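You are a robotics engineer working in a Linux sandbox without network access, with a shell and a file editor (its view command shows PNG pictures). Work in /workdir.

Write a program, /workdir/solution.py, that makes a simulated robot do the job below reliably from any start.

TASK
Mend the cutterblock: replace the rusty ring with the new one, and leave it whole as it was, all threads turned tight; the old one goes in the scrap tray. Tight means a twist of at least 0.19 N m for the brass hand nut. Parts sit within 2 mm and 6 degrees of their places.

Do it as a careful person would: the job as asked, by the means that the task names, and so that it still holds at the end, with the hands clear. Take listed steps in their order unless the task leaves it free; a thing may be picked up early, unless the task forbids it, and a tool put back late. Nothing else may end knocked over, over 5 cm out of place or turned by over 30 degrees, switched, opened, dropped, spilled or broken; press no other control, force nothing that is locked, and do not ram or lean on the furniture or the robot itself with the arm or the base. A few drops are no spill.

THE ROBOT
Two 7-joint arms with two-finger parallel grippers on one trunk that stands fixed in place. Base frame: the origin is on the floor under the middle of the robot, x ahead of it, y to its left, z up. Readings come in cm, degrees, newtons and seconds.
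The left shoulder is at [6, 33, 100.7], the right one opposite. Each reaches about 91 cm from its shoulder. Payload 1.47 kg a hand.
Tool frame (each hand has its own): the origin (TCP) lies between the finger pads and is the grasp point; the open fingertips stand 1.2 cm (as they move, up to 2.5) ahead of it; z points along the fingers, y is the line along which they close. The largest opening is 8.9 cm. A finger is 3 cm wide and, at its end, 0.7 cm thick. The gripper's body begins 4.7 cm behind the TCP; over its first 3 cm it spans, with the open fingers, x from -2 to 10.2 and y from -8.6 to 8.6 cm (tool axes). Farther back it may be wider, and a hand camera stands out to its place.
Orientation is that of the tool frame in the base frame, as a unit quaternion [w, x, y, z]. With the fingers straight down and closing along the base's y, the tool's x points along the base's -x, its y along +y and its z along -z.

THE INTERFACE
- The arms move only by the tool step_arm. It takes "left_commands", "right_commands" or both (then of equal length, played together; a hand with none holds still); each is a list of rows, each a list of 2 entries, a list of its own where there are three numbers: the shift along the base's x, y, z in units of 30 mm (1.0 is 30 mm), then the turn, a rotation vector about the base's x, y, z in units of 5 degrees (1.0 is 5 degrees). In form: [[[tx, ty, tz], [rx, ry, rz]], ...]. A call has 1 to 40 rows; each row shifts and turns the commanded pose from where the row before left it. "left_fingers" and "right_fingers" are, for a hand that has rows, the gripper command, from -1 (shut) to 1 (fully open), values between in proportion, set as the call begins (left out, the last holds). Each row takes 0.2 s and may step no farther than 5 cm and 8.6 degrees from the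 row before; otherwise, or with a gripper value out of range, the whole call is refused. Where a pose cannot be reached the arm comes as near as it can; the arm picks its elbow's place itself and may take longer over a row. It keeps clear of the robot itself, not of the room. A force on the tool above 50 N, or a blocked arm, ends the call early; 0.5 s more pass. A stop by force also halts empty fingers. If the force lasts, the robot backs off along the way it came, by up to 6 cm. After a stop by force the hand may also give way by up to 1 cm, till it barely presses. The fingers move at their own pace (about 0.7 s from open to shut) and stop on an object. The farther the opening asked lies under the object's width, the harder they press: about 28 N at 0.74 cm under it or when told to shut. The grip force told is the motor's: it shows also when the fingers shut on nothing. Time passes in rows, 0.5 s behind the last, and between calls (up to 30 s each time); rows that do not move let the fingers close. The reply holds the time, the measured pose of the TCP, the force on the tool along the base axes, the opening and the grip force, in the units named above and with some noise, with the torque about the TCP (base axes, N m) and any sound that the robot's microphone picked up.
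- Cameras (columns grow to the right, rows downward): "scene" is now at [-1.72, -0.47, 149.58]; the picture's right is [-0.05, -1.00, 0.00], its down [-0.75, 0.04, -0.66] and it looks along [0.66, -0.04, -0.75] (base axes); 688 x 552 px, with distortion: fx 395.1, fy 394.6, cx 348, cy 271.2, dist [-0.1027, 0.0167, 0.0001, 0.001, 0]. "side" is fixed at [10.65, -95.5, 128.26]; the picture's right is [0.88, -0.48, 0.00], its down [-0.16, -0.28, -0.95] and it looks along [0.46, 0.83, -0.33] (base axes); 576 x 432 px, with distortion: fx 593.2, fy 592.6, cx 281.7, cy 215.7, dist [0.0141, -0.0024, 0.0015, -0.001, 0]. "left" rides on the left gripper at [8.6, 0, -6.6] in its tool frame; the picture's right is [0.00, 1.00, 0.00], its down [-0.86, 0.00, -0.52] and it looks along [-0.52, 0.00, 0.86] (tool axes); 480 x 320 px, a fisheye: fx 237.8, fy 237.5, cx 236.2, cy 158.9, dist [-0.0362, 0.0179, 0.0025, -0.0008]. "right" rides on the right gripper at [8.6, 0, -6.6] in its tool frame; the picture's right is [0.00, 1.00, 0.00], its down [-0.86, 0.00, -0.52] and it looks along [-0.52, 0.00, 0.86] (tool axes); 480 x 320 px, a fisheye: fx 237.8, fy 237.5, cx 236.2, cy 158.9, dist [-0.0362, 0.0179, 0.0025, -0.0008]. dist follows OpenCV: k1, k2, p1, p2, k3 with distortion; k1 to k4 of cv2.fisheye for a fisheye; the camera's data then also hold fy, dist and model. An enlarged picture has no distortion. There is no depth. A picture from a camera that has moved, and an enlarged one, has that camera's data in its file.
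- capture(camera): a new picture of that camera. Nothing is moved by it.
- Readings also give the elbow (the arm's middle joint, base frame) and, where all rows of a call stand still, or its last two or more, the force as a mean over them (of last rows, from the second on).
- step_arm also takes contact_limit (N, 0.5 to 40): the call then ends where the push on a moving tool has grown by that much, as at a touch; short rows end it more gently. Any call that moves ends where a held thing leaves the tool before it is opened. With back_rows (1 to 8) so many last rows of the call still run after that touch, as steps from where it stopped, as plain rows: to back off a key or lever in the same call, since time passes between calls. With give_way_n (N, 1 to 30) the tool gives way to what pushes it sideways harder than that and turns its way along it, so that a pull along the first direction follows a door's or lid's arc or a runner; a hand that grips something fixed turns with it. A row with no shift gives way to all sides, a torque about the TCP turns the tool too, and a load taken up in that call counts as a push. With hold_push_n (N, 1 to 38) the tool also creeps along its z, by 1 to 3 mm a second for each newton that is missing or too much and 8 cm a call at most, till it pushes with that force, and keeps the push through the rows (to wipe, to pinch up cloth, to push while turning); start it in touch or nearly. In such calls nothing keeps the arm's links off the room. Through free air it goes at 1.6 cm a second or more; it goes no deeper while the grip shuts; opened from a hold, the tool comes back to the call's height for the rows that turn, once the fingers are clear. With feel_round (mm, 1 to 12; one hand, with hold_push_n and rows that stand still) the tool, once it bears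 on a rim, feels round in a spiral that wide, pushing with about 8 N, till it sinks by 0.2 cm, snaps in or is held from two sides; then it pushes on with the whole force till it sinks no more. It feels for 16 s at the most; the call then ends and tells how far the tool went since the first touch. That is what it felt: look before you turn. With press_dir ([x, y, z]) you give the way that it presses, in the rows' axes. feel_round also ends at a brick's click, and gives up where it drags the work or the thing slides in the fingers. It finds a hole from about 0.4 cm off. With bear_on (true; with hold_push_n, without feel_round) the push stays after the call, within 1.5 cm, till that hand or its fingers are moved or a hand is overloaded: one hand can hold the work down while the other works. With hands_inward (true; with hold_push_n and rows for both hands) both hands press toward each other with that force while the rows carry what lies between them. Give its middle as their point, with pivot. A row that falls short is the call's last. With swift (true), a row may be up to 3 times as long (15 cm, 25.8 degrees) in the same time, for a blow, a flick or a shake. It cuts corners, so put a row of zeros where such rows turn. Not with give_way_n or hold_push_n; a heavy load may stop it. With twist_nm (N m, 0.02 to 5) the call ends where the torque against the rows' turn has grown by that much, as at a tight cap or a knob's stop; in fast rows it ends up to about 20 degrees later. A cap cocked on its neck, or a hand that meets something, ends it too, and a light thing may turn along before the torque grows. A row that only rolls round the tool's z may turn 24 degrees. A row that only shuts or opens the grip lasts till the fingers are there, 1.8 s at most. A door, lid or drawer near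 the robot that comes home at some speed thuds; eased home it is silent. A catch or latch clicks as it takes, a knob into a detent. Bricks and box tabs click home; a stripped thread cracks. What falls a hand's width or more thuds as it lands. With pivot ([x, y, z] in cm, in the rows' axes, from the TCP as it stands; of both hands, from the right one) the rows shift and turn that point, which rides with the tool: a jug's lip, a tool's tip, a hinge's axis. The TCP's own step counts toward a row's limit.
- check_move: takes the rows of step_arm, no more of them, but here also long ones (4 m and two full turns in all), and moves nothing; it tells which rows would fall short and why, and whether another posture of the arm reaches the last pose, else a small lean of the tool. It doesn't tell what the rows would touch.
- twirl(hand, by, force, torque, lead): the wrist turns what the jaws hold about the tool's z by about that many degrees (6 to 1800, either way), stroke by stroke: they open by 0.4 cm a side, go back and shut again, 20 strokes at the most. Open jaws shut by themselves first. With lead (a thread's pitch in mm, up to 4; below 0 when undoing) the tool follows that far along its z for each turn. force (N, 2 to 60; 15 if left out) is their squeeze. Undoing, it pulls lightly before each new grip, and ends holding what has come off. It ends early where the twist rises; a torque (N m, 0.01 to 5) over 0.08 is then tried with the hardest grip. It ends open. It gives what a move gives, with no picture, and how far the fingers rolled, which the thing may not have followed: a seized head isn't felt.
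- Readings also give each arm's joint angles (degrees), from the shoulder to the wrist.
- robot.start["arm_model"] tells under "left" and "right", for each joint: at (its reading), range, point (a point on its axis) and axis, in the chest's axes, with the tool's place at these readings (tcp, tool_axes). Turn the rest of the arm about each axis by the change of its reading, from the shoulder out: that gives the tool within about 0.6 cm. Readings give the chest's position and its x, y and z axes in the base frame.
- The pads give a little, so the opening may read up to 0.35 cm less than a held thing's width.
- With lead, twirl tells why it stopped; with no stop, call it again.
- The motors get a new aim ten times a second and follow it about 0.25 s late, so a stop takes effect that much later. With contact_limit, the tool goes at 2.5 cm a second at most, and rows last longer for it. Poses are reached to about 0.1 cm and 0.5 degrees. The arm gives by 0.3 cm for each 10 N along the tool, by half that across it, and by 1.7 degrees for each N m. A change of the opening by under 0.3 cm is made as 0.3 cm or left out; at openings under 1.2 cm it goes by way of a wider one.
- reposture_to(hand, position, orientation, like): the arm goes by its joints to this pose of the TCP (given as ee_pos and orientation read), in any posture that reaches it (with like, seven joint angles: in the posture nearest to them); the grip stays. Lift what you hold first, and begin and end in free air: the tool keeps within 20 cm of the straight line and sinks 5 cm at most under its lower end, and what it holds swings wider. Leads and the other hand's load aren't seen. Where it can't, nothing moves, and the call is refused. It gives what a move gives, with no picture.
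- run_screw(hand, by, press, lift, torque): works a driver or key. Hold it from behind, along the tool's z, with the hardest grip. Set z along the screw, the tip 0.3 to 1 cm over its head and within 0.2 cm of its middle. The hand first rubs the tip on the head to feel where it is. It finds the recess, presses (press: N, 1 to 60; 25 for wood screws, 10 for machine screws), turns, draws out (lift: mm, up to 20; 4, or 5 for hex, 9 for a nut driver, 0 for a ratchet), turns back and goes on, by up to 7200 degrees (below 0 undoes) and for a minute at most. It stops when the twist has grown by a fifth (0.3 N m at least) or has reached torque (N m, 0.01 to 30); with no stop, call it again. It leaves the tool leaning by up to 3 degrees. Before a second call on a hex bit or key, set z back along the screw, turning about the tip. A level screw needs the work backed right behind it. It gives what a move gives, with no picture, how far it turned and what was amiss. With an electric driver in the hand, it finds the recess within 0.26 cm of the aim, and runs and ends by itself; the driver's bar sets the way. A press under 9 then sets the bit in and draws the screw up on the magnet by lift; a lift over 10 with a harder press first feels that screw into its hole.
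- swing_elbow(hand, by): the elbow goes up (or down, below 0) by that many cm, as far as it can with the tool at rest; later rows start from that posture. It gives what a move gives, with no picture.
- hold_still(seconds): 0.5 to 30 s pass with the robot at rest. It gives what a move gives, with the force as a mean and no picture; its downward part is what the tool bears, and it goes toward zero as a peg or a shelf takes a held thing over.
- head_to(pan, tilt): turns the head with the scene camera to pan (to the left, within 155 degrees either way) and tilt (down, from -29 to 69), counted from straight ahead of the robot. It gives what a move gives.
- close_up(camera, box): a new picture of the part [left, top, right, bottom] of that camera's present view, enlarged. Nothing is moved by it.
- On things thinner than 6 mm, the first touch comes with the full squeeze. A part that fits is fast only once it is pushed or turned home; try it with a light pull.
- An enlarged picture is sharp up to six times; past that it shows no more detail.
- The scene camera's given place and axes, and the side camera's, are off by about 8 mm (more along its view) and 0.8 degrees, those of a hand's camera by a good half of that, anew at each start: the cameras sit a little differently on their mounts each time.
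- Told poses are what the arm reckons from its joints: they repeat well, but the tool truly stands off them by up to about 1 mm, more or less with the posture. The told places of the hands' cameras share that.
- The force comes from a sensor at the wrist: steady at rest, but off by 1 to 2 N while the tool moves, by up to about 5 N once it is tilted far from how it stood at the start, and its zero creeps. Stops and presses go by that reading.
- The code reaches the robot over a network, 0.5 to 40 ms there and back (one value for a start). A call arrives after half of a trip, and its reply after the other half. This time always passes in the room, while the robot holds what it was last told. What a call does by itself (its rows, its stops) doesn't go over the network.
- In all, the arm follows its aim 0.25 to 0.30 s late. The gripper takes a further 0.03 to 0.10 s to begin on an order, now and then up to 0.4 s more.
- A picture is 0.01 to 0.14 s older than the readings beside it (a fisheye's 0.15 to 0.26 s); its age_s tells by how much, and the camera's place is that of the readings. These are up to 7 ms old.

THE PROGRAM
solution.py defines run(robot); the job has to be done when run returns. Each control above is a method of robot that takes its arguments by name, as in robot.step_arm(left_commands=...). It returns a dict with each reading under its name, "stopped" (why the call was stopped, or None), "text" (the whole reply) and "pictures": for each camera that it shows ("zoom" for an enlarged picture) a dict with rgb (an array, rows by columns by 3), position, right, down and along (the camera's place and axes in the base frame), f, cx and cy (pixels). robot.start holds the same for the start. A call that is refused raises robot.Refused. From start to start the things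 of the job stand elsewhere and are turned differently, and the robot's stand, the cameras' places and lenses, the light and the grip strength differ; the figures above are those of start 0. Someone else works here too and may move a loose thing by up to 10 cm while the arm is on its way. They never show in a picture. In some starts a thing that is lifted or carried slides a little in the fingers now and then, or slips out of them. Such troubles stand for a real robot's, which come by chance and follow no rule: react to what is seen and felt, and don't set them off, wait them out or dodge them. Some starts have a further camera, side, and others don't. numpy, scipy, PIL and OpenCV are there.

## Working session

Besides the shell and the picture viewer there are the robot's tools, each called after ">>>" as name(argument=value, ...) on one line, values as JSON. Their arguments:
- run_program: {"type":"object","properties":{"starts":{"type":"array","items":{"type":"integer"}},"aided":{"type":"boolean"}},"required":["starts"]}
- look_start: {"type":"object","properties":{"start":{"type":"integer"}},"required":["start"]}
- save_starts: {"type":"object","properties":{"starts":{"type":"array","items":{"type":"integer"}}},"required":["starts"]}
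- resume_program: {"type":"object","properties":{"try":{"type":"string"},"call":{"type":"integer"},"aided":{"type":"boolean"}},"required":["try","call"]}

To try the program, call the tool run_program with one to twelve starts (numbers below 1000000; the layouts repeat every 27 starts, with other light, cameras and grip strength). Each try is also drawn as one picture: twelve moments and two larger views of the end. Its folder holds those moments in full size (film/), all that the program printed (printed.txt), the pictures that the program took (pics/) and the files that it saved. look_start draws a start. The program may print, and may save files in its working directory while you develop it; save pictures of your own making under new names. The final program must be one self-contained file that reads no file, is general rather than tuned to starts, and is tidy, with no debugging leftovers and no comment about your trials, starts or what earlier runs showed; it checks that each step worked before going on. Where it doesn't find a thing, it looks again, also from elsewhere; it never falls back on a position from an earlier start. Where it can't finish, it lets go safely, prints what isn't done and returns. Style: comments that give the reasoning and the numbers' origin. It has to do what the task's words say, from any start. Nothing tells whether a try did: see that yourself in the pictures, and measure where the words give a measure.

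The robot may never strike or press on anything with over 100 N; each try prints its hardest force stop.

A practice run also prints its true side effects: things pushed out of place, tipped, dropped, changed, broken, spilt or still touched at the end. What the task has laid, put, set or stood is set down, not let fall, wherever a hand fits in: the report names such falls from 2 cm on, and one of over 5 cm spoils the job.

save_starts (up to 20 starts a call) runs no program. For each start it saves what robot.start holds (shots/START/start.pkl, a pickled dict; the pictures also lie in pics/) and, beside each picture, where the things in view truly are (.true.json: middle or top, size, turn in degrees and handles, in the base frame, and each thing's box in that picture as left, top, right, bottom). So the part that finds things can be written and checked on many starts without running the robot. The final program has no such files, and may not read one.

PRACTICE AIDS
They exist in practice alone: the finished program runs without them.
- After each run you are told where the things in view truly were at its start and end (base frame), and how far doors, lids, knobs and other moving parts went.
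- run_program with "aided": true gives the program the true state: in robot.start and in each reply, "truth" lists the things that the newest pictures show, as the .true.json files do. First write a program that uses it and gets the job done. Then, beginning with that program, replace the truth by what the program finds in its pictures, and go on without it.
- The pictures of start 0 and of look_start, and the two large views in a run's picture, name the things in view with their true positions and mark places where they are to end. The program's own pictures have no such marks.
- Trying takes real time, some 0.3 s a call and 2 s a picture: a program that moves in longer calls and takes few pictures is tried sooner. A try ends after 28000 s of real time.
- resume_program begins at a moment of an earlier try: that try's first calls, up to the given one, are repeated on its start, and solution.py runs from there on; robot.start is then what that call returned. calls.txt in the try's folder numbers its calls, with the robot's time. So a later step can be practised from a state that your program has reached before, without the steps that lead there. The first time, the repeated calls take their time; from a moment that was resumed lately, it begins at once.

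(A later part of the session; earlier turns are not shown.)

```bash
cd /workdir && cat src/g_plans.py src/h_looking.py
```

```text
# ---------------------------------------------------------------- planning

MOST_LEAN = 56.0        # beyond this the hand's body comes down on the bench
FINGER_ROOM = 1.3       # the jaws open this much wider than the part
UNDER_TIPS = 0.25       # the fingertips end this far above a part's underside
SHIFTS = (0, 0.6, 0.95, 1.25)   # of a part across the 3 cm wide pads: enough for leans of 0, 15, 30 and 55 degrees


def grip_lean(grip):
    """The angle from the fingers to a held part's axis: 0 is square from the top face,
    180 square from the underside, and above 0 the camera is on the top face's side."""
    return float(np.degrees(np.arctan2(grip.axis[0], -grip.axis[2])))


def grip_on(shape, lean=0, shift=0.0, depth=None):
    """A part's pose in the tool frame, its middle that deep between the fingertips.

    Leaning fingers have a low corner; with the part shifted toward it, that corner stays off the bench.
    """
    depth = depth or min(shape.half, shape.below - UNDER_TIPS, 1.55 - shift)
    return Pose([-np.sign(wrap(lean, 180)) * shift, 0, tips_ahead(2 * shape.radius) - depth], turn(SIDE, -lean) @ DOWN)


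class Planner:
    """Chooses grasps, places and ways at which the hand keeps clear of all that is known."""

    def __init__(self, arm, bench):
        self.arm, self.bench = arm, bench

    @staticmethod
    def outline_of_hand(part, grip=None, opened=True):
        """The hand's points round a part; with a grip, also those of the part that it holds."""
        width = 2 * part.shape.radius
        points = hand_points(width + FINGER_ROOM * opened, tips_ahead(width))
        if grip is None:
            return points
        face = np.vstack([heading(np.arange(0, 360, 20.0)) * part.shape.radius * k for k in (0.4, 1)])
        return np.vstack([points, grip.apply(np.vstack([face - UP * part.shape.below, face + UP * part.shape.above]))])

    def clearance(self, tool, hand, margin, without=None):
        points = np.vstack([tool.apply(hand), self.arm.underside(tool)])
        return float((points[:, 2] - self.bench.height_under(points, margin, without)).min())

    def clear_above(self, tool, hand, least=0.0):
        """The pose raised till the hand can move sideways there: 1 cm over all within 1.5 cm."""
        return tool.raised(max(least, 1.0 - self.clearance(tool, hand, 1.5)))

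    def way(self, end, hand):
        """Corners of the lowest clear way to a pose, like a string drawn taut over all things; None if out of reach."""
        start = self.arm.pose
        poses = [self.clear_above(pose, hand) for pose in [start] + self.arm.between(start, end, 0.6)]
        corners = poses[:1]
        while len(poses) > 1:
            slopes = np.array([(pose.p[2] - poses[0].p[2]) / n for n, pose in enumerate(poses[1:], 1)])
            poses = poses[1 + np.flatnonzero(slopes > slopes.max() - 0.003)[-1]:]
            corners.append(poses[0])
        return corners + [end] if all(self.arm.reaches(corner, 0) for corner in corners) else None

    def can_get_to(self, tool, hover, hand):
        corners = self.arm.reaches(hover) and self.way(hover, hand)
        if not corners:
            return False
        poses = [self.arm.pose]
        for corner in corners + [tool]:
            poses += self.arm.between(poses[-1], corner, 8.0, 20)
        return self.arm.could_play(poses[1:])

    def effort(self, tool):
        """A cost for an awkward pose, or None beyond the arm. It leans best away from its shoulder."""
        lean = 180 - tool.tilt
        if lean > MOST_LEAN or not self.arm.reaches(tool):
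            return None
        winding = self.arm.stance(tool)[6]
        if not WINDINGS[0] <= winding <= WINDINGS[1]:
            return None
        inward = (1 - unit(flat(tool.axis)) @ heading(self.arm.azimuth(tool.p))) / 2
        return abs(winding - self.arm.winding) / 40 + 0.3 * lean * inward ** 2

    def grips(self, part, lean):
        """Where a part may sit in the hand at that lean, each with a cost."""
        if 45 < part.pose.tilt < 135:
            return [(0, grip_on(part.shape, lean, depth=1.0))]
        return [(5 * shift, grip_on(part.shape, lean, shift)) for shift in (SHIFTS if wrap(lean, 180) else SHIFTS[:1])]

    def grasps(self, part, lean):
        """The tool poses that take a part at that lean, best first; those with little room come last."""
        # The hand comes straight down, so on a tilted part the jaws have to close along its level diameter.
        level_line = np.cross(part.pose.axis, UP)
        first = bearing_of(level_line @ part.pose.R) - 90 if np.linalg.norm(level_line) > 0.1 else 0
        options = []
        for cost, grip in self.grips(part, lean):
            for spin in first + np.arange(0, 360, 10):
                tool = part.pose.spun(spin) @ grip.inverse()
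                effort = self.effort(tool)
                if effort is not None and abs(angle_between(tool.R[:, 1], UP) - 90) < 12:
                    options.append((cost + effort + part.shape.awkward(spin), tool))
        tools = [tool for _, tool in sorted(options, key=lambda option: option[0])]
        hand = self.outline_of_hand(part)
        return (tool for margin in (0.8, 0.25) for tool in tools if self.clearance(tool, hand, margin, part) > 0.13)

    def grasp(self, part, wanted, either_face):
        """The tool pose to take a part in, as near to the wanted lean as can be, and the pose over it."""
        # The camera looks at the grasp point under 45 degrees and has to see one of the faces.
        leans = [lean for lean in range(-175, 185, 5) if abs(np.cos(np.radians(lean - 45))) > 0.4]
        hand = self.outline_of_hand(part)
        for lean in sorted(leans, key=lambda lean: abs(wrap(lean - wanted - 1, 180 if either_face else 360))):
            for tool in islice(self.grasps(part, lean), 8):
                hover = self.clear_above(tool, hand, 3.5)
                if self.can_get_to(tool, hover, hand):
                    return tool, hover
        raise Trouble("no way to take hold of the " + part.name)

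    def placings(self, part, grip, spot, rests, least=0.05):
        """Tool poses that set a held part down on the spot, with its axis at one of the given tilts.

        The hand keeps least cm over whatever is under it.
        """
        hand = self.outline_of_hand(part)
        options = []
        for rest, winding in lattice(rests, np.arange(0, 360, 15)):
            upright = self.arm.posed(spot, winding) @ grip
            axis = unit(flat(upright.axis)) * np.sin(np.radians(rest)) + UP * np.cos(np.radians(rest))
            pose = Pose(spot + UP * part.height_when_resting(axis), upright.aligned(axis).R)
            tool = pose @ grip.inverse()
            effort = self.effort(tool)
            if effort is not None:
                # A part on its edge should face sideways: the arm can lean to both sides of it.
                options.append((rest + effort + 20 * abs(axis @ heading(self.arm.azimuth(spot))), tool))
        tools = [tool for _, tool in sorted(options, key=lambda option: option[0])]
        return (tool for tool in tools if self.clearance(tool, hand, 0.5, part) > least)

    def spots(self, room_wanted):
        """Free places on the bench, best first: roomy, near the stand and in easy reach."""
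        room = self.bench.room()
        reach = apart(CELLS, self.arm.shoulder)
        # The hand reaches straight down to 71 cm; a thing that is shifted a little should stay within that.
        merit = (np.minimum(room, room_wanted) - 0.12 * apart(CELLS, self.bench.stand.p)
                 - 0.5 * np.maximum(reach - 62, 0))
        good = (room > 6) & (reach > 48) & (reach < 69)
        return at_height(CELLS[good][best_apart(CELLS[good], merit[good], 6, 6)], self.bench.z)

# ---------------------------------------------------------------- moving about and looking

GOOD_FIT = 0.55         # the right pose of a part scores 0.7 to 1, a wrong one up to about 0.5
SURE_FIT = 0.7          # what is asked in a search: the leaflet's drawings score up to 0.65
STEEL, RUSTY = [GREY, GLARE], [RUST, RED]
UPRIGHT = np.eye(3)[None]
# Axes about 20 degrees apart, for a part that leans on something or stands on its edge.
ASKEW = np.array([turn(heading(a), tilt) for tilt in (18, 36, 54, 72, 90)
                  for a in np.linspace(0, 360 if tilt < 90 else 180, int(8 + tilt / 9), endpoint=False)])


class Worker:
    """The left arm with its camera: moves clear of things, and finds them."""

    def __init__(self, robot):
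        self.robot = robot
        self.arm = Arm(robot, "left")
        self.eye = Eye(robot, self.arm)
        self.bench = Bench()
        self.plan = Planner(self.arm, self.bench)
        self.held = None        # the part in the jaws,
        self.grip = None        # and its pose in the tool frame

    def hand(self):
        if self.held:
            return self.plan.outline_of_hand(self.held, self.grip, opened=False)
        return hand_points(self.arm.width, tips_ahead(self.arm.width))

    def jaws_hold(self, part):
        """The pads give, and flutes and gullets make a part narrower, by up to 0.3 cm."""
        return -0.4 < self.arm.width - 2 * part.shape.radius < 0.25

    def check_hold(self):
        if self.held and not self.jaws_hold(self.held):
            part, self.held = self.held, None
            part.last_seen, part.fell = self.arm.pose.p, True
            raise Trouble("the " + part.name + " slipped out of the fingers")

    def go(self, *corners, **options):
        try:
            self.arm.go(*corners, **options)
        finally:
            self.check_hold()

    def feel(self, end, **options):
        touched = self.arm.feel(end, **options)
        self.check_hold()
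        return touched

    def travel(self, end, opening=None):
        hand = self.hand()
        if opening is not None:
            hand = np.vstack([hand, hand_points(opening, tips_ahead(opening))])
        corners = self.plan.way(end, hand)
        if corners is None:
            raise Trouble("there is no clear way for the hand")
        self.go(*corners, opening=opening)

    def look(self):
        return self.eye.wide(self.bench, self.hand())

    def overlook(self, point, winding):
        """A pose from which the camera has the point in the middle of its picture, or as nearly as it reaches.

        A load is kept lower, in case it slips.
        """
        height = self.bench.z + (19 if self.held else 27)
        # The camera is 8.6 cm behind the TCP and 6.6 above; its free view centres 15 degrees from the vertical.
        ahead = 0.27 * (height + 6.6 - point[2]) - 8.6
        offset = flat(point - ahead * heading(self.arm.azimuth(point) + winding) - self.arm.shoulder)
        offset *= np.clip(np.linalg.norm(offset), 45, 64) / np.linalg.norm(offset)
        return self.arm.posed(at_height(self.arm.shoulder + offset, height), winding)

    def sideways(self):
        """The two windings, the nearer first, at which the picture's long side covers near and far."""
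        return (90, 270) if self.arm.winding < 180 else (270, 90)

    def sweep(self, places):
        """Wide views: first of the given places, to which the caller may add, then of the whole bench."""
        everywhere = [self.bench.stand.p + (x, y, 0) for x, y in
                      ((-5, 0), (-8, -18), (8, -18), (-8, -38), (5, 0), (-8, 18), (8, 18), (-5, 36))]
        windings = self.sideways()
        for n in range(len(everywhere) + 3):
            if places or everywhere:
                view_from = self.overlook((places or everywhere).pop(0), windings[n % 2])
                self.travel(self.plan.clear_above(view_from, self.hand()), None if self.held else FULLY_OPEN)
                yield self.look()

    def on_spindle(self, point):
        return apart(point, self.bench.stand.p) < RING.radius

    def seat(self, part):
        """The height of a part's origin when it sits on the base."""
        base = self.bench.base
        return base.pose.p[2] + base.shape.half + part.shape.below

    def blockers(self, part, point):
        if self.on_spindle(point):
            return self.bench.spindle()
        return self.bench.column() + [other.solid for other in self.bench.lying(part)]

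    def accept(self, part, view, pose, quality):
        """Takes a fitted pose as the part's, if it is good, has the part's colour and is no other part's."""
        twin = any(other.shape is part.shape and np.linalg.norm(other.pose.p - pose.p) < 1
                   for other in self.bench.lying(part))
        if quality < GOOD_FIT or twin or not part.has_its_colour(view, pose):
            return False
        # One picture tells distance only by size. Most parts rest squarely on
        # something known, and that tells it better, if the edges agree.
        axis = min((UP, -UP, unit(flat(pose.axis) + 1e-6)), key=lambda a: angle_between(a, pose.axis))
        in_tray = self.bench.tray is not None and self.bench.outside_tray(pose.p) < 0
        height = (self.seat(part) if self.on_spindle(pose.p)
                  else self.bench.z + TRAY_FLOOR * in_tray + part.height_when_resting(axis))
        sight = pose.p - view.camera.p
        if abs(height - pose.p[2]) < 0.017 * np.linalg.norm(sight) and angle_between(axis, pose.axis) < 15:
            resting = Pose(pose.p + sight * (height - pose.p[2]) / sight[2], pose.aligned(axis).R)
            blockers = self.blockers(part, pose.p)
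            if axis[2]:
                resting = refine(view, part.shape, resting, ON_A_PLANE, blockers, (0.1, 0.07, 0.05))
            if score(view, part.shape, resting, blockers) > quality - 0.08:
                pose = resting
        if part.shape is BEARING and pose.axis[2] < 0:      # its faces are alike
            pose = pose.flipped()
        part.pose, part.last_seen = pose, pose.p
        return True

    def inspect(self, part):
        """A close look at a part from where the hand is; True if it is about where it was."""
        view = self.eye.close(part.pose.p, part.shape.radius + 1.2)
        places, step = around(view, part.pose.p, 1.1, (-0.5, 0, 0.5))
        found = fit(view, part.shape, places, step, part.pose.R[None], ANYHOW, self.blockers(part, part.pose.p),
                    either_face=not self.on_spindle(part.pose.p))
        return self.accept(part, view, *found)

    def examine(self, part, place):
        """An enlarged look at a patch on the bench; True if it is the part, lying any way up."""
        view = self.eye.close(place, 5)
        blockers = self.blockers(part, place)
        places, step = around(view, place, 2.4, (-0.5, 0.8))
        found = fit(view, part.shape, places, step, UPRIGHT, ANYHOW, blockers, either_face=True)
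        if found[1] < 0.8:
            places, step = around(view, place, 2.1, (1.0,))
            found = max(found, fit(view, part.shape, places, step, ASKEW, ANYHOW, blockers, either_face=True),
                        key=lambda f: f[1])
        pose, quality = found
        over_bench = pose.p[2] - part.height_when_resting(pose.axis) - self.bench.z
        return quality > SURE_FIT and -1 < over_bench < 3.5 and self.accept(part, view, pose, quality)

    def over_stack(self):
        return self.arm.posed(self.bench.stand.p + UP * (NUT_TOP + 4), np.clip(self.arm.winding, *WINDINGS))

    def find_on_spindle(self, part):
        """Looks for a part that may have fallen back: at all heights on the spindle, then askew on its tip."""
        self.travel(self.plan.clear_above(self.over_stack(), self.hand()), FULLY_OPEN)
        heights = np.arange(self.seat(part), self.bench.z + SPINDLE_TOP + 1.5, 0.25)
        view = self.eye.close([at_height(self.bench.stand.p, z) for z in heights[[0, -1]]], part.shape.radius + 0.5)
        places = flat(self.bench.stand.p) + lattice(span(0.3, 0.15), span(0.3, 0.15), heights)
        axes = np.vstack([UPRIGHT, ASKEW[:10]])
        pose, quality = fit(view, part.shape, places, 0.2, axes, ANYHOW, self.bench.spindle(), either_face=True)
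        if pose.p[2] > heights[0] - 0.5 and self.accept(part, view, pose, quality):
            return True
        tip = self.bench.stand.p + UP * SPINDLE_TOP
        view = self.eye.close(tip, part.shape.radius + 2)
        places, step = around(view, tip, 3, (-0.2, 1.0))
        pose, quality = fit(view, part.shape, places, step, ASKEW, ANYHOW, self.bench.spindle(), either_face=True)
        return quality > SURE_FIT and self.on_spindle(pose.p) and self.accept(part, view, pose, quality)

    def move_stand(self, shift):
        """Notes that the stand is elsewhere, with all that sits on it."""
        for part in self.bench.lying() + [self.bench.base]:
            if self.on_spindle(part.pose.p):
                part.pose = part.pose.shifted(shift)
                part.last_seen = part.pose.p
        self.bench.stand = self.bench.stand.shifted(shift)

    def find_stand(self, top):
        """Looks for the stack by its top part, as far off as someone may have moved it; True if seen."""
        for winding in self.sideways():
            self.travel(self.plan.clear_above(self.overlook(top.pose.p, winding), self.hand()))
            view = self.eye.close(top.pose.p, 13)
            pose, quality = fit(view, top.shape, *around(view, top.pose.p, 11), UPRIGHT, ON_A_PLANE)
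            if quality > GOOD_FIT and top.has_its_colour(view, pose):
                self.move_stand(flat(pose.p - top.pose.p))
                return True
        return False

    def look_from_the_sides(self, part, place):
        """Two low looks at right angles: from above, a part on its edge shows no face to know it by."""
        for winding in (135, 225):
            view_from = self.plan.clear_above(self.arm.posed(at_height(place, self.bench.z + 9), winding), self.hand())
            if self.plan.can_get_to(view_from, view_from, self.hand()):
                self.travel(view_from)
                if self.examine(part, place):
                    return True
        return False

    def find(self, part):
        """Looks for a part that is not where it was: there first, then all over the bench."""
        part.pose = None
        # The hand goes on for up to 10 cm before a loss is felt.
        if apart(part.last_seen, self.bench.stand.p) < 10 and self.find_on_spindle(part):
            return
        tried = []
        for view in self.sweep([at_height(part.last_seen, self.bench.z)]):
            patches = sorted(self.bench.likely_parts(view), key=lambda place: apart(place, part.last_seen))
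            odd = [place for place in patches
                   if all(apart(place, other.pose.p) > 1.5 for other in self.bench.lying())]
            # Someone may even have put it where another part was thought to be.
            if any(self.examine(part, place) for place in (odd or patches)[:3]):
                return
            for place in odd[:2]:
                if all(apart(place, other) > 4 for other in tried):
                    tried.append(place)
                    if self.look_from_the_sides(part, place):
                        return
        if not self.find_on_spindle(part):
            raise Stuck("the " + part.name + " is nowhere to be seen on the bench")

    def sight_tray(self, view):
        """Fits the tray in a wide view; gives the places that want a better look, or None on success."""
        patches = list(self.bench.likely_trays(view)[:1])
        for place in patches:
            pose, quality = fit_box(view, TRAY, place, 2.4, self.bench.column())
            corners = pose.apply(lattice([-1, 1], [-1, 1], [1]) * np.r_[TRAY_HALF - 1, TRAY_TOP])
            if quality > 0.8 and view.shows(corners).sum() >= 3:
                self.bench.tray = pose
                return None
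        return patches

    def find_tray(self, places):
        for view in self.sweep(places):
            glimpsed = self.sight_tray(view)
            if glimpsed is None:
                return
            places += glimpsed
        raise Stuck("the scrap tray is nowhere to be seen")

    def rest_pose(self):
        """A pose up and back to the left, clear of the bench and of the head's view."""
        return self.arm.posed(self.arm.shoulder + (42, 4, 5), 180)

    def get_ready(self):
        right = Arm(self.robot, "right")
        aside = right.shoulder + (22, -9, 7) - right.pose.p     # there it hides nothing and is out of the way
        count = int(np.linalg.norm(aside) / 4.5) + 1
        right.play([right.pose.shifted(aside * (n + 1) / count) for n in range(count)])
        # A posture with the elbow straight over the arm and every joint far from its ends.
        ready = self.rest_pose()
        self.arm.read(self.robot.reposture_to(
            hand="left", position=list(ready.p), like=[-5, 5, 0, 90, 0, 85, 0],
            orientation=list(np.roll(Rotation.from_matrix(ready.R).as_quat(), 1))))

    def survey(self):
        """Finds the stand, the tray and the new ring; gives the nut and the new ring."""
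        for pan in (5, 30, -20):
            self.travel(self.rest_pose())
            self.robot.head_to(pan=pan, tilt=47)
            scene = View(self.robot.capture(camera="scene")["pictures"]["scene"])
            scene.learn_bench(lattice(np.arange(55, 85), np.arange(-30, 30), [self.bench.z]))
            for place in self.bench.likely_stands(scene)[:2]:
                nut = self.measure_stand(scene, place)
                if nut:
                    return nut, self.take_stock(scene)
        raise Stuck("the cutterblock is nowhere to be seen")

    def measure_stand(self, scene, place):
        """Looks at the nut from four sides and touches it: that gives its place and the camera's on the hand."""
        bench, arm = self.bench, self.arm
        nut = Part("nut", NUT, [BRASS, GLARE], level(place + UP * (NUT_TOP - NUT.half)))
        bench.stand, bench.base = level(place), nut
        bench.note(scene)
        sightings = []
        for winding in (50, 60, 180, 300):
            first = not sightings
            self.go(self.overlook(nut.pose.p, winding) if first else arm.posed(nut.pose.p + UP * 4.6, winding),
                    opening=FULLY_OPEN)
            if first:
                wide = self.look()
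            # The head camera's errors come to 4 cm at this distance, the hand camera's to 1.
            view = self.eye.close(nut.pose.p, 7 if first else 3.6)
            places, step = around(view, nut.pose.p, *((5.4, range(-3, 4)) if first else (2.0, (-0.7, 0, 0.7))))
            nut.pose, quality = fit(view, NUT, places, step, UPRIGHT, LEVEL)
            if quality < GOOD_FIT or not nut.has_its_colour(view, nut.pose):
                return None
            sightings.append((view, nut.pose))
        top = calibrate(sightings)[1].p + UP * NUT.half
        above = arm.posed(top + UP * (tips_ahead(0) + 1.3), arm.winding)
        self.go(above, opening=0)
        touched = arm.feel(above.raised(-3), step=0.15)
        top[2] = arm.pose.p[2] - tips_ahead(0)
        self.go(above)
        for view, _ in sightings:
            view.correct(None)
        mount, nut.pose = calibrate(sightings, top[2] - NUT.half)
        if not touched or min(score(view, NUT, nut.pose) for view, _ in sightings) < GOOD_FIT:
            return None
        self.eye.mount, bench.z = mount, top[2] - NUT_TOP
        wide.correct(mount)
        bench.stand = level(at_height(nut.pose.p, bench.z))
        bench.stand = level(bench.stand.p, fit_box(wide, PLATE, bench.stand.p, 0, bench.column())[0].yaw)
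        # Now that the stand's place is known, the head's picture can be laid over the map more truly.
        scene.camera = scene.camera.shifted(bench.stand.p - place)
        bench.bare[:] = False
        bench.note(scene)
        bench.note(wide)
        return nut

    def take_stock(self, scene):
        """Finds the tray and the new ring, before anything is taken apart."""
        bench = self.bench
        self.find_tray(list(bench.likely_trays(scene)[:1]))
        new = Part("new ring", RING, STEEL)
        patches = list(bench.likely_parts(scene)) or [bench.stand.p - 10 * OUT]
        new.last_seen = min(patches, key=lambda place: apart(place, (bench.stand.p + bench.tray.p) / 2))
        self.find(new)
        bench.parts.append(new)
        return new
```

```bash
cd /workdir && cat src/i_job.py; cat dev/wrapper.py; cat dev/e_drop2.py; cat dev/e_drop.py
```

```text
# ---------------------------------------------------------------- the job

STROKE = WINDINGS[1] - WINDINGS[0]
TIGHT = 0.30            # N m: well over the 0.19 asked, and about what the nut had before
# A part is down in its place, or rests on the dogs, when it is less than this above its place.
SEATED, ON_THE_DOGS = 0.5 * DOG_HEIGHT, 1.5 * DOG_HEIGHT
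# Tilts to set a part down at, the best first. It stands on its edge only within 16 degrees of 90;
# set down beyond that, it tips onto a face.
RIGHT_WAY_UP = (0, 30, 60, 70, 90, 180)
EITHER_WAY_UP = (0, 180, 90)
TAKE_APART, SCRAP = "take the cutterblock apart", "lay the rusty ring in the scrap tray"
BUILD_UP, TIGHTEN = "put the new ring and the other parts on", "tighten the nut"


def differ(grip, other):
    """Whether two grips differ by more than the hand can make up for in passing."""
    return np.linalg.norm(grip.p - other.p) > 0.7 or angle_between(grip.axis, other.axis) > 8


class Job(Worker):
    """Takes the cutterblock apart down to the rusty ring and builds it up again."""

    def __init__(self, robot):
        super().__init__(robot)
        self.to_do = [TAKE_APART, SCRAP, BUILD_UP, TIGHTEN]
        self.nut_height = None      # of the nut's middle on the whole block

    def persist(self, step, *arguments):
        """Repeats a step after a trouble; each step starts from whatever state it finds."""
        for _ in range(8):
            try:
                return step(*arguments)
            except (Trouble, self.robot.Refused) as trouble:
                print("Trying again:", trouble)
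                self.back_off()
        raise Stuck("the same step failed again and again")

    def back_off(self):
        """Draws the hand straight up into free air; empty jaws open first."""
        if not self.held and self.arm.width < FULLY_OPEN - 1:
            self.arm.grip(self.arm.width + FINGER_ROOM if self.arm.width > 3 else 5.5)
        try:
            self.lift_clear(0)
        except Trouble as trouble:
            print("While backing off,", trouble)

    def clasp(self, part):
        """Shuts the jaws on a part that is between them."""
        self.arm.grip(0)
        if not self.jaws_hold(part):
            self.arm.grip(2 * part.shape.radius + FINGER_ROOM)
            raise Trouble("the jaws didn't close on the " + part.name)

    def take_up(self, part, pose):
        """Notes that the jaws have the part, which was at that pose; they centre it between them."""
        self.grip = self.arm.pose.inverse() @ pose
        self.grip.p[1] = 0
        self.held, part.pose = part, None

    def release(self):
        part, self.held = self.held, None
        part.pose = self.arm.pose @ self.grip
        part.last_seen = part.pose.p
        self.arm.grip(2 * part.shape.radius + FINGER_ROOM)
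        self.go(self.plan.clear_above(self.arm.pose, self.hand(), 3.5))

    def reach_round(self, part, lean=0, either_face=False):
        """Brings the open jaws round a part, after a last look from just over it."""
        opening = 2 * part.shape.radius + FINGER_ROOM
        for _ in range(5):
            if part.pose is None:
                self.find(part)
            tool, hover = self.plan.grasp(part, lean, either_face)
            self.travel(hover, opening)
            if not self.inspect(part):
                if not (self.on_spindle(part.pose.p) and self.find_stand(part)):
                    part.pose = None
                continue
            tool, hover = self.plan.grasp(part, lean, either_face)
            if apart(hover.p, self.arm.pose.p) < 1.5 and hover.angle_to(self.arm.pose) < 25:
                self.go(hover)
                if self.feel(tool, step=0.4, limit=6):
                    raise Trouble("the fingers met something at the " + part.name)
                return
        raise Trouble("the " + part.name + " doesn't stay in sight")

    def pick(self, part, lean=0, either_face=False):
        if part.pose is None:
            self.find(part)
        if part.shape is NUT and self.on_spindle(part.pose.p) and part.pose.tilt < 8:
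            self.unscrew(part)
        else:
            self.reach_round(part, lean, either_face)
            self.clasp(part)
            self.take_up(part, part.pose)
        self.lift_clear()

    def lift_clear(self, least=1.5):
        """Draws the hand straight up, clear of all things. A part that catches is put back, not torn free."""
        part = self.held
        # A ring's weight and its rubbing on the spindle come to about 5 N.
        if self.feel(self.plan.clear_above(self.arm.pose, self.hand(), least), step=0.5, limit=12) and part:
            self.let_go()
            raise Trouble("the " + part.name + " caught on something")

    def let_go(self):
        """Lowers a held part where it is, till it rests on something, and releases it."""
        if self.held and self.feel(Pose(at_height(self.arm.pose.p, self.bench.z), self.arm.pose.R), step=0.3):
            self.release()

    def measure_grip(self, view=None):
        """Sees how the part sits in the jaws: it may have slid or tipped between the pads."""
        shape, tool = self.held.shape, self.arm.pose
        view = view or self.eye.close((tool @ self.grip).p, shape.radius + 1)
        places = tool.apply(self.grip.p + lattice(span(1.2, 0.15), [0], span(0.9, 0.15)))
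        axes = np.array([tool.R @ turn(SIDE, a) @ self.grip.R for a in span(30, 6)])
        pose, quality = fit(view, shape, places, 0.15, axes, ANYHOW)
        if quality > GOOD_FIT:
            self.grip = tool.inverse() @ pose
        return quality > GOOD_FIT

    def lower_onto(self, tool):
        """Lowers the held part till it touches, about at that tool pose, and lets go."""
        planned = self.grip
        if self.measure_grip() and differ(self.grip, planned):
            raise Trouble("the " + self.held.name + " has slid in the fingers")
        early = self.feel(tool.raised(0.7), step=0.4, limit=5)
        if early and self.arm.pose.p[2] > tool.p[2] + 1.0:
            raise Trouble("something is in the way under the " + self.held.name)
        if not early and not self.feel(tool.raised(-1.2), limit=5):
            raise Trouble("there is nothing under the " + self.held.name)
        self.release()

    def set_down(self, rests=EITHER_WAY_UP):
        """Sets the held part down on a free place, as nearly upright as its grip allows."""
        part = self.held
        square = abs(grip_lean(self.grip)) < 15
        # With a tipped grip a fingertip may meet the bench first; the part then settles by a few mm.
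        for rest, least in lattice(rests, [0.05, -0.6]):
            for spot in self.plan.spots(9 if square else 15):
                for tool in islice(self.plan.placings(part, self.grip, spot, [rest], least), 4):
                    hover = self.plan.clear_above(tool, self.hand(), 6)
                    if self.plan.can_get_to(tool, hover, self.hand()):
                        self.travel(hover)
                        self.look()
                        if self.bench.room()[cell_of(spot)] < 4.5:
                            raise Trouble("the place for the " + part.name + " is no longer free")
                        self.lower_onto(tool)
                        if rest % 180:      # it will have tipped or rolled
                            part.pose = None
                        return
        raise Trouble("there is no place for the " + part.name)

    def park(self, part):
        """Takes a part off the spindle and lays it aside. One that fell onto the bench may stay there."""
        if not self.held:
            if part.pose is None:
                self.find(part)
            if not self.on_spindle(part.pose.p) and self.bench.outside_tray(part.pose.p) > 0:
                return
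            self.pick(part, either_face=True)
        self.set_down()

    def fetch(self, part, lean=0, either_face=False):
        """Gets a part into the hand at that lean, by setting it down and taking it anew as often as needed.

        One that lies far off is brought nearer. One that lies upside down is taken with the
        hand leaning one way and set down with it leaning the other: that turns it by up to 110 degrees.
        """
        for _ in range(5):
            if not self.held:
                self.pick(part, lean, either_face)
            if abs(wrap(grip_lean(self.grip) - lean, 180 if either_face else 360)) < 8:
                return
            self.measure_grip()
            self.set_down(EITHER_WAY_UP if either_face else RIGHT_WAY_UP)
        raise Trouble("the " + part.name + " can't be held as needed")

    def round_nut(self, nut, winding):
        """Rolls the open jaws to the start of a stroke, sees how high the nut is by now and grips it."""
        if apart(self.arm.pose.p, nut.pose.p) > 0.5 or self.arm.pose.p[2] > nut.pose.p[2] + 2.3:
            self.reach_round(nut)
        self.arm.grip(2 * NUT.radius + FINGER_ROOM)
        self.arm.roll(winding - self.arm.winding)
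        if not self.inspect(nut) or not self.on_spindle(nut.pose.p):
            raise Trouble("the nut isn't where it should be on the spindle")
        self.go(self.arm.posed(nut.pose.p + UP * (tips_ahead(2 * NUT.radius) - NUT.half), winding))
        self.clasp(nut)

    def thread_holds(self):
        """A light pull: a nut on its thread stops the hand, a free one comes along."""
        start = self.arm.pose
        return self.arm.feel(start.raised(1.0), limit=6) or self.arm.pose.p[2] < start.p[2] + 0.5

    def unscrew(self, nut):
        for stroke in range(14):
            # A nut that has dropped back onto the thread's end binds there till it is turned in a little.
            dropped = stroke == 0 and nut.pose.p[2] > self.nut_height + THREAD - 0.2
            self.round_nut(nut, WINDINGS[0] + 90 * dropped)
            grip = self.arm.pose.inverse() @ nut.pose
            if dropped:
                self.arm.roll(-90)
            self.arm.roll(STROKE, rise=STROKE / 360 * PITCH)
            nut.pose = self.arm.pose @ grip
            # Off its thread the nut would only balance on the tip, so it is tried before each new grip.
            if nut.pose.p[2] > self.nut_height + THREAD - 0.3 and not self.thread_holds():
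                self.take_up(nut, self.arm.pose @ grip)
                return
        raise Stuck("the nut doesn't come off")

    def is_rusty(self, ring):
        """Looks at the ring that is now uppermost; this also gives its turn."""
        self.travel(self.plan.clear_above(self.over_stack(), self.hand()), FULLY_OPEN)
        view = self.eye.close(ring.pose.p, RING.radius + 1)
        self.measure_base(view)
        return ring.shares(view, ring.pose)[RUSTY].sum() > 0.4

    def uncover(self, part, name, shape, colours):
        """The part is about to come off: the one beneath it becomes the base."""
        height = part.pose.p[2] - part.shape.below - shape.half
        self.bench.base = Part(name, shape, colours, level(at_height(self.bench.stand.p, height)))
        self.bench.parts.append(part)
        return self.bench.base

    def dismantle(self, nut):
        """Lays the parts aside down to the rusty ring; gives them, from the top, and that ring."""
        self.nut_height = nut.pose.p[2]
        bearing = self.uncover(nut, "bearing", BEARING, RUSTY)
        bearing.pose = bearing.pose.raised(-0.1)      # the nut's foot is that much longer than it looks
        self.persist(self.park, nut)
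        # The leaflet's order: nut, bearing, collar, then six rings.
        collar = self.uncover(bearing, "collar", COLLAR, STEEL)
        self.persist(self.park, bearing)
        ring = self.uncover(collar, "ring", RING, STEEL + RUSTY)
        self.persist(self.park, collar)
        removed = [nut, bearing, collar]
        for count in range(6):
            rusty = self.persist(self.is_rusty, ring)
            if count == 0 and collar.pose is not None:      # the collar's slot lay along this ring's dogs
                collar.pose = collar.pose.spun(ring.pose.yaw)
            beneath = self.uncover(ring, "ring", RING, STEEL + RUSTY)
            if rusty:
                ring.name, ring.colours = "rusty ring", RUSTY
                return removed, ring
            ring.colours = STEEL
            self.persist(self.park, ring)
            removed.append(ring)
            ring = beneath
        raise Stuck("no ring is rusty")

    def in_tray(self, ring):
        return self.bench.outside_tray(ring.pose.p) < -RING.radius and ring.pose.p[2] < self.bench.z + 1.7

    def tray_placings(self, ring, grip):
        return self.plan.placings(ring, grip, self.bench.tray.p + UP * TRAY_FLOOR, [0, 180])

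    def scrap(self, ring):
        if not self.held:
            self.find_tray([self.bench.tray.p])
            if ring.pose is None or not (self.on_spindle(ring.pose.p) or self.examine(ring, ring.pose.p)):
                self.find(ring)
            if not ring.has_just_fallen() and self.in_tray(ring):
                return
        # A far tray is reached only by a leaning hand, and the ring has to be taken with that lean.
        if not self.held or not any(self.tray_placings(ring, self.grip)):
            lean = next((lean for lean in range(0, 56, 5) if any(
                self.arm.reaches(tool.raised(6), 2.0)
                for tool in self.tray_placings(ring, grip_on(RING, lean, SHIFTS[min(3, (lean + 14) // 15)])))), None)
            if lean is None:
                raise Stuck("the scrap tray is out of reach")
            self.fetch(ring, lean, either_face=True)
        for tool in islice(self.tray_placings(ring, self.grip), 8):
            hover = self.plan.clear_above(tool, self.hand(), 4.5)
            if self.plan.can_get_to(tool, hover, self.hand()):
                break
        else:
            self.set_down()
            raise Trouble("the rusty ring can't be laid in the tray with this grip")
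        self.travel(hover)
        view = self.look()
        tray = refine(view, TRAY, self.bench.tray, ON_A_PLANE, (), (0.4, 0.2))
        if evidence(view, TRAY, tray.p[None], tray.R[None], 0.05)[0] <= 0 or apart(tray.p, self.bench.tray.p) > 1.2:
            self.find_tray([tray.p])
            raise Trouble("the scrap tray wasn't where it had been")
        self.lower_onto(tool)
        if not self.inspect(ring):
            ring.pose = None
        if ring.pose is None or not self.in_tray(ring):
            raise Trouble("the rusty ring doesn't lie in the tray")

    def measure_base(self, view):
        """Sees the uppermost part on the spindle, past whatever the hand holds."""
        base, blockers = self.bench.base, self.bench.spindle()
        if self.held:
            held = self.held.shape
            blockers.append((self.arm.pose @ self.grip, held.radius + 0.05, -held.below, held.above))
        pose, quality = fit(view, base.shape, *around(view, base.pose.p, 0.7), base.pose.R[None], ON_A_PLANE, blockers)
        # The black collar's rim hardly shows against the ring under it, so less will do just where it should be.
< truncated lines 300-326 >
..."the " + part.name + " has slid in the fingers")
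            self.measure_base(view)
            before, tool = self.arm.pose, self.over_seat(part)
            self.go(tool)
            if np.linalg.norm(tool.p - before.p) < 0.3 and tool.angle_to(before) < 4:
                return tool
        raise Trouble("the " + part.name + " can't be lined up with the spindle")

    def is_seated(self, part):
        return (part.pose is not None and self.on_spindle(part.pose.p) and part.pose.tilt < 4
                and abs(part.pose.p[2] - self.seat(part)) < SEATED)

    def gap_to_seat(self):
        return (self.arm.pose @ self.grip).p[2] - self.seat(self.held)

    def slide_down(self, tool):
        """Lowers the held part along the spindle from that pose, till it bears on the base or its dogs.

        The bore has only 0.3 mm of play below the spindle's shoulder, and a hard
        touch there would tip the part in the jaws. So the shoulder is passed
        slowly, and where the part rests on it, the hand feels round for the fit.
        """
        seat = self.seat(self.held)
        shoulder = self.bench.z + SPINDLE_SHOULDER + self.held.shape.below
        over_part = (tool.p - (tool @ self.grip).p)[2]
        for height, step, limit in ((shoulder + 0.25, 0.3, 5), (shoulder - 0.4, 0.08, 4), (seat - 1.0, 0.2, 7)):
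            if self.gap_to_seat() < max(height - seat, ON_THE_DOGS):
                continue
            touched = self.feel(Pose(at_height(tool.p, height + over_part), tool.R), step=step, limit=limit)
            if touched and self.gap_to_seat() > ON_THE_DOGS:
                self.arm.play([self.arm.pose] * 2, hold_push_n=3, feel_round=3)
                self.check_hold()
                tool = self.arm.pose

    def turn_held(self, degrees, **options):
        """Turns the held part about its axis, slowly enough for a slot to catch; False if it was stopped."""
        part = self.arm.pose @ self.grip
        angles = np.linspace(0, degrees, int(abs(degrees) / 1.5) + 2)[1:]
        free = self.arm.play([part.spun(angle) @ self.grip.inverse() for angle in angles], **options)
        self.check_hold()
        return free

    def find_dogs(self):
        """Turns the held part, lightly pressed, till its slot has dropped over the dogs and they stop it."""
        far, near = WINDINGS if self.arm.winding > 180 else WINDINGS[::-1]
        for winding in (self.arm.winding + 7 * np.sign(near - far), far, near):
            degrees = winding - self.arm.winding
            if not self.turn_held(degrees, hold_push_n=5, twist_nm=0.15) and self.gap_to_seat() < SEATED:
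                # The whole stack has turned along as far as its dogs' play allows: that is undone.
                self.turn_held(-np.sign(degrees) * DOG_PLAY * (self.seat(self.held) - self.bench.z - PLATE_TOP))
                return

    def put_on(self, part):
        if not self.held and part.pose is None:
            self.find(part)
        if part.has_just_fallen() or not self.is_seated(part):
            self.fetch(part)
            self.slide_down(self.line_up(part))
            if part.shape.period and SEATED < self.gap_to_seat() < ON_THE_DOGS:
                self.find_dogs()
            if not -ON_THE_DOGS < self.gap_to_seat() < SEATED:
                raise Trouble("the " + part.name + " doesn't bear on its seat")
            self.release()
            if not self.inspect(part):
                part.pose = None
            if not self.is_seated(part):
                raise Trouble("the " + part.name + " doesn't sit on its seat")
        self.bench.parts.remove(part)
        self.bench.base = part

    def start_thread(self, nut):
        self.fetch(nut)
        tool = self.line_up(nut)
        if not self.feel(tool.raised(-2.0), limit=5):
            raise Trouble("the nut doesn't meet the spindle")
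        self.arm.roll(WINDINGS[0] - self.arm.winding, hold_push_n=4)
        self.check_hold()
        pose = self.arm.pose @ self.grip
        if not self.thread_holds():
            raise Trouble("the nut didn't take the thread")
        self.held, nut.pose = None, level(pose.p)

    def tighten(self, nut):
        if self.held or nut.pose is None or not self.on_spindle(nut.pose.p):
            self.start_thread(nut)
        for _ in range(14):
            self.round_nut(nut, WINDINGS[1])
            grip, idle = self.arm.pose.inverse() @ nut.pose, self.arm.torque[2]
            # Fast rows overrun a stop by 20 degrees, so the last 0.7 mm are turned slowly.
            fast = np.clip((nut.pose.p[2] - self.nut_height - 0.07) / PITCH * 360, 0, STROKE)
            free = all(self.arm.roll(-degrees, rate, -degrees / 360 * PITCH, twist_nm=0.1)
                       for degrees, rate in ((fast, 24), (STROKE - fast, 8)) if degrees > 1)
            # A stop lets the hand spring back, so the torque is built up anew in small steps.
            while not free and self.arm.torque[2] - idle < TIGHT and self.arm.winding > WINDINGS[0] - 10:
                self.arm.roll(-3)
            nut.pose = self.arm.pose @ grip
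            if self.arm.torque[2] - idle >= TIGHT:
                self.take_up(nut, nut.pose)
                self.release()
                if not self.inspect(nut) or abs(nut.pose.p[2] - self.nut_height) > SEATED:
                    raise Stuck("the nut is tight before it is down in its place")
                return
        raise Stuck("the nut doesn't get tight")

    def do(self):
        self.persist(self.get_ready)
        nut, new = self.persist(self.survey)
        removed, rusty = self.dismantle(nut)
        self.to_do.remove(TAKE_APART)
        self.persist(self.scrap, rusty)
        self.to_do.remove(SCRAP)
        for part in [new] + removed[:0:-1]:
            self.persist(self.put_on, part)
        self.persist(self.start_thread, nut)
        self.to_do.remove(BUILD_UP)
        self.persist(self.tighten, nut)
        self.to_do.remove(TIGHTEN)
        self.to_do.append(SCRAP)        # someone may have been at the tray since
        self.persist(self.scrap, rusty)
        self.to_do.remove(SCRAP)

    def clear_away(self):
        """Sets down whatever is still held and takes the hand clear of the bench."""
        self.back_off()
        if self.held:
            self.set_down()
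        self.travel(self.rest_pose(), FULLY_OPEN)


def run(robot):
    job = Job(robot)
    for stage in (job.do, partial(job.persist, job.clear_away), partial(job.persist, job.let_go)):
        try:
            stage()
        except Exception as problem:    # whatever ends a stage, the hand still has to let go safely
            print("Stopped:", problem)
    print("Not done: " + "; ".join(job.to_do) if job.to_do else "The cutterblock is mended.")

# ================= development wrapper =================
import time as _time, pickle as _pickle, traceback as _tb, builtins as _bi, base64 as _b64, zlib as _zl
_LOG=open('log.txt','w'); _S=dict(order=[],n=0,t=0,truth=None,pic=None,fits=[],job=None,cpu=0,notes=[])
np.set_printoptions(precision=2,suppress=True,linewidth=250)
def log(*a): _bi.print(*a,file=_LOG); _LOG.flush()
def print(*a): log('!!!!',*a); _S['notes'].append('[%d %.0fs] '%(_S['n'],_S['t'])+' '.join(str(x) for x in a))
class _Robot:
    def __init__(s,r): s.r=r; s.start=r.start; s.Refused=r.Refused
    def __getattr__(s,name):
        f=getattr(s.r,name)
        def call(**k):
            _S['n']+=1
            try: rep=f(**k)
            except s.r.Refused as e:
                log(_S['n'],name,'REFUSED',e); raise
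            _S['t']=rep.get('time_s',_S['t'])
            if rep.get('truth') and rep.get('pictures'): _S['truth']=rep['truth']
            if name in('capture','close_up'):
                _S['pic']=_S['n']; _S['order'].append(_S['n']); open('order.txt','w').write(repr(_S['order'])); log('   #%d'%_S['n'],name,k.get('camera'),np.round(k.get('box',[])))
            elif name=='check_move':
                if 'would fall short' in ' '.join(rep): log('   #%d check_move SHORT'%_S['n'],rep['text'][:200].replace('\n',' | '))
            elif name!='hold_still' and 'left_ee_pos' in rep:
                o={a:(round(b,2) if isinstance(b,float) else b) for a,b in k.items() if 'commands' not in a and a not in('position','orientation','like','hand')}
                log('   #%d %.0fs'%(_S['n'],_S['t']),name if name!='step_arm' else len(k.get('left_commands',[])),o or '',rep['left_ee_pos'],'F',rep['left_ft_force'],'T',rep['left_wrist_torque'],'w',rep['left_gripper_width'],'J',[int(j) for j in rep['left_joint angles']],('STOP '+rep['stopped']) if rep['stopped'] else '',*[(a,b) for a,b in rep.items() if 'sound' in a or 'heard' in a or 'microphone' in a])
            return rep
        return call
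_NAMES={id(RING):'ring',id(COLLAR):'collar',id(BEARING):'bearing',id(NUT):'nut'}
def _true(shape,pose):
    n=_NAMES[id(shape)]; T=[t for t in _S['truth'] or [] if 'centre' in t and t['name'].split()[-1]==n]
    if not T: return None
    off=pose.axis*{'ring':0.2,'nut':-0.25}.get(n,0)
    t=min(T,key=lambda t:np.linalg.norm(t['centre']-off-pose.p))
    return t,pose.p+off-t['centre'],wrap(pose.yaw+(SLOT_ANGLE if n=='ring' else 0)-t['yaw'],shape.period or 1e-3)
_fit=fit; _View=View.__init__
def _vinit(s,p,c=None): _View(s,p,c); s.number=_S['pic']
View.__init__=_vinit
def fit(v,shape,places,step,axes,doubt,blockers=(),either_face=False):
    t0=_time.process_time(); pose,q=_fit(v,shape,places,step,axes,doubt,blockers,either_face); tr=_true(shape,pose); who=_tb.extract_stack()[-2].name
    log('      fit',who,_NAMES[id(shape)],'q %.2f'%q,pose.p,'yaw %.1f tilt %.1f'%(pose.yaw,pose.tilt),*(('| err',tr[1],'yaw %.1f'%tr[2],'true tilt',tr[0]['tilt'],tr[0]['name']) if tr else ()),'(%.1fs)'%(_time.process_time()-t0))
    tool=_S['job'].arm.pose
    _S['fits'].append(dict(pic=v.number,data={k:x for k,x in v.data.items() if k!='rgb'},camera=(v.camera.p,v.camera.R),shape=_NAMES[id(shape)],pose=(pose.p,pose.R),q=q,who=who,truth=tr and tr[0],tool=(tool.p,tool.R),tone=v.bench_tone,blockers=[((b[0].p,b[0].R),)+tuple(b[1:]) for b in blockers]))
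    return pose,q
_fit_box=fit_box
def fit_box(view,shape,centre,reach,blockers=()):
    pose,q=_fit_box(view,shape,centre,reach,blockers); log('      fit_box q %.2f'%q,pose.p,'yaw %.0f'%pose.yaw,[(t.get('top'),t['yaw']) for t in _S['truth'] or [] if 'tray' in t['name'] and 'top' in t] if shape is TRAY else 'plate'); return pose,q
def _trace(cls,name):
    f=getattr(cls,name)
    def g(s,*a,**k):
        log(name.upper(),*[x.name if isinstance(x,Part) else x for x in a if isinstance(x,(Part,int,float,tuple))],'(cpu %.0f)'%_time.process_time())
        return f(s,*a,**k)
    setattr(cls,name,g)
for _n in 'survey find find_tray unscrew park pick set_down scrap put_on line_up start_thread tighten back_off'.split():
    if hasattr(Job,_n): _trace(Job,_n)
_sd=Job.slide_down
def _gap(s,t):
    _sd(s,t); log('      gap %.2f'%s.gap_to_seat(),s.held.name)
Job.slide_down=_gap
def _dump(job):
    sh={id(RING):'RING',id(COLLAR):'COLLAR',id(BEARING):'BEARING',id(NUT):'NUT'}
    import io
    class P(_pickle.Pickler):
        def persistent_id(s,o):
            if id(o) in sh: return sh[id(o)]
            if isinstance(o,_Robot): return 'robot'
            if isinstance(o,type) and globals().get(o.__name__) is o and o.__module__==Job.__module__: return o.__name__
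    b=io.BytesIO(); lens=job.eye.lens; keep=lens.log; lens.log=None; rgb=lens.rgb; lens.rgb=lens.data['rgb']=np.zeros_like(rgb)
    P(b,2).dump(job); lens.log=keep; return _zl.compress(b.getvalue())
def _undump(blob,robot):
    import io
    class U(_pickle.Unpickler):
        def persistent_load(s,i): return robot if i=='robot' else globals()[i]
    return U(io.BytesIO(_zl.decompress(blob))).load()
_persist=Job.persist
def _p(s,step,*a):
    s.args=a; open('state_%03d.bin'%_S['n'],'wb').write(_dump(s)); log('== state',_S['n']); return _persist(s,step,*a)
Job.persist=_p
_init=Job.__init__
def _i(s,r): _init(s,r); _S['job']=s
Job.__init__=_i
_run=run
def run(robot):
    t0=_time.time(); r=_Robot(robot)
    try:
        if 'STATE' in globals():
            _S['n']=STATE_CALL; job=_S['job']=_undump(_b64.b64decode(STATE),r); job.arm.rest(); experiment(job)
        elif 'experiment' in globals(): experiment(Job(r))
        else: _run(r)
    except Exception:
        log(_tb.format_exc()); _S['notes'].append(_tb.format_exc()[-500:])
    _pickle.dump(_S['fits'],open('fits.pkl','wb'))
    for n in _S['notes']: _bi.print(n[:500])
    _bi.print('calls',_S['n'],'robot %.0f s real %.0f s cpu %.0f s'%(_S['t'],_time.time()-t0,_time.process_time()))
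SEED=1
def experiment(job):
    r=job.robot
    rng=np.random.default_rng(int(r.start['pictures']['scene']['rgb'].sum())+SEED)
    park=Job.park; done=set()
    def drop(job,part):
        off=heading(rng.uniform(0,360))*rng.uniform(0.4,3.5)
        place=job.bench.stand.p+off+UP*(SPINDLE_TOP+part.shape.below+rng.uniform(1.6,2.6))
        tool=job.arm.posed(place,np.clip(job.arm.winding,*WINDINGS)); tool=tool.shifted(place-(tool@job.grip).p)
        job.travel(tool)
        lean=heading(job.arm.azimuth(place)+rng.uniform(-180,0))*rng.uniform(0,18)
        job.go(Pose(tool.p,from_rotvec(lean)@tool.R))
        job.arm.grip(FULLY_OPEN); job.held=None; part.last_seen=job.arm.pose.p; part.fell=True
        job.arm.grip(0); job.back_off()
    def wrapped(job,part):
        park(job,part)
        if part.name in done: return
        done.add(part.name)
        for n in range(3):
            job.persist(job.fetch,part)
            try: drop(job,part)
            except Trouble as t: print('no drop',t); job.back_off()
            n0=_S['n']
            if not job.held:
                job.persist(job.find,part)
                print('FOUND',part.name,part.pose.p-job.bench.stand.p,'tilt %.0f'%part.pose.tilt,'calls',_S['n']-n0)
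        job.persist(job.fetch,part); job.persist(park,job,part)
        if part.shape is RING: raise Stuck('END')
    Job.park=wrapped
    _run(r)
SEED=1
def experiment(job):
    r=job.robot; real=r.step_arm; count=[0]
    rng=np.random.default_rng(int(r.start['pictures']['scene']['rgb'].sum())+SEED)
    def step_arm(**k):
        j=_S['job']; rows=k.get('left_commands')
        if j.held and rows and 'left_fingers' not in k and 'hold_push_n' not in k and count[0]<4 and rng.random()<(0.04 if 'contact_limit' in k else 0.16):
            count[0]+=1; n=int(rng.integers(len(rows)*0.4,len(rows)))
            if n:
                rep=real(**{**k,'left_commands':rows[:n]})
                if rep['stopped']: return rep
            real(left_commands=[[[0,0,0],[0,0,0]]],left_fingers=1.0)
            rep=dict(real(left_commands=[[[0,0,0],[0,0,0]]],left_fingers=-1.0)); rep['stopped']='the held thing left the tool'
            print('DROP',j.held.name,rep['left_ee_pos'],rep['left_gripper_width'])
            return rep
        return real(**k)
    r.step_arm=step_arm
    _run(r)
```

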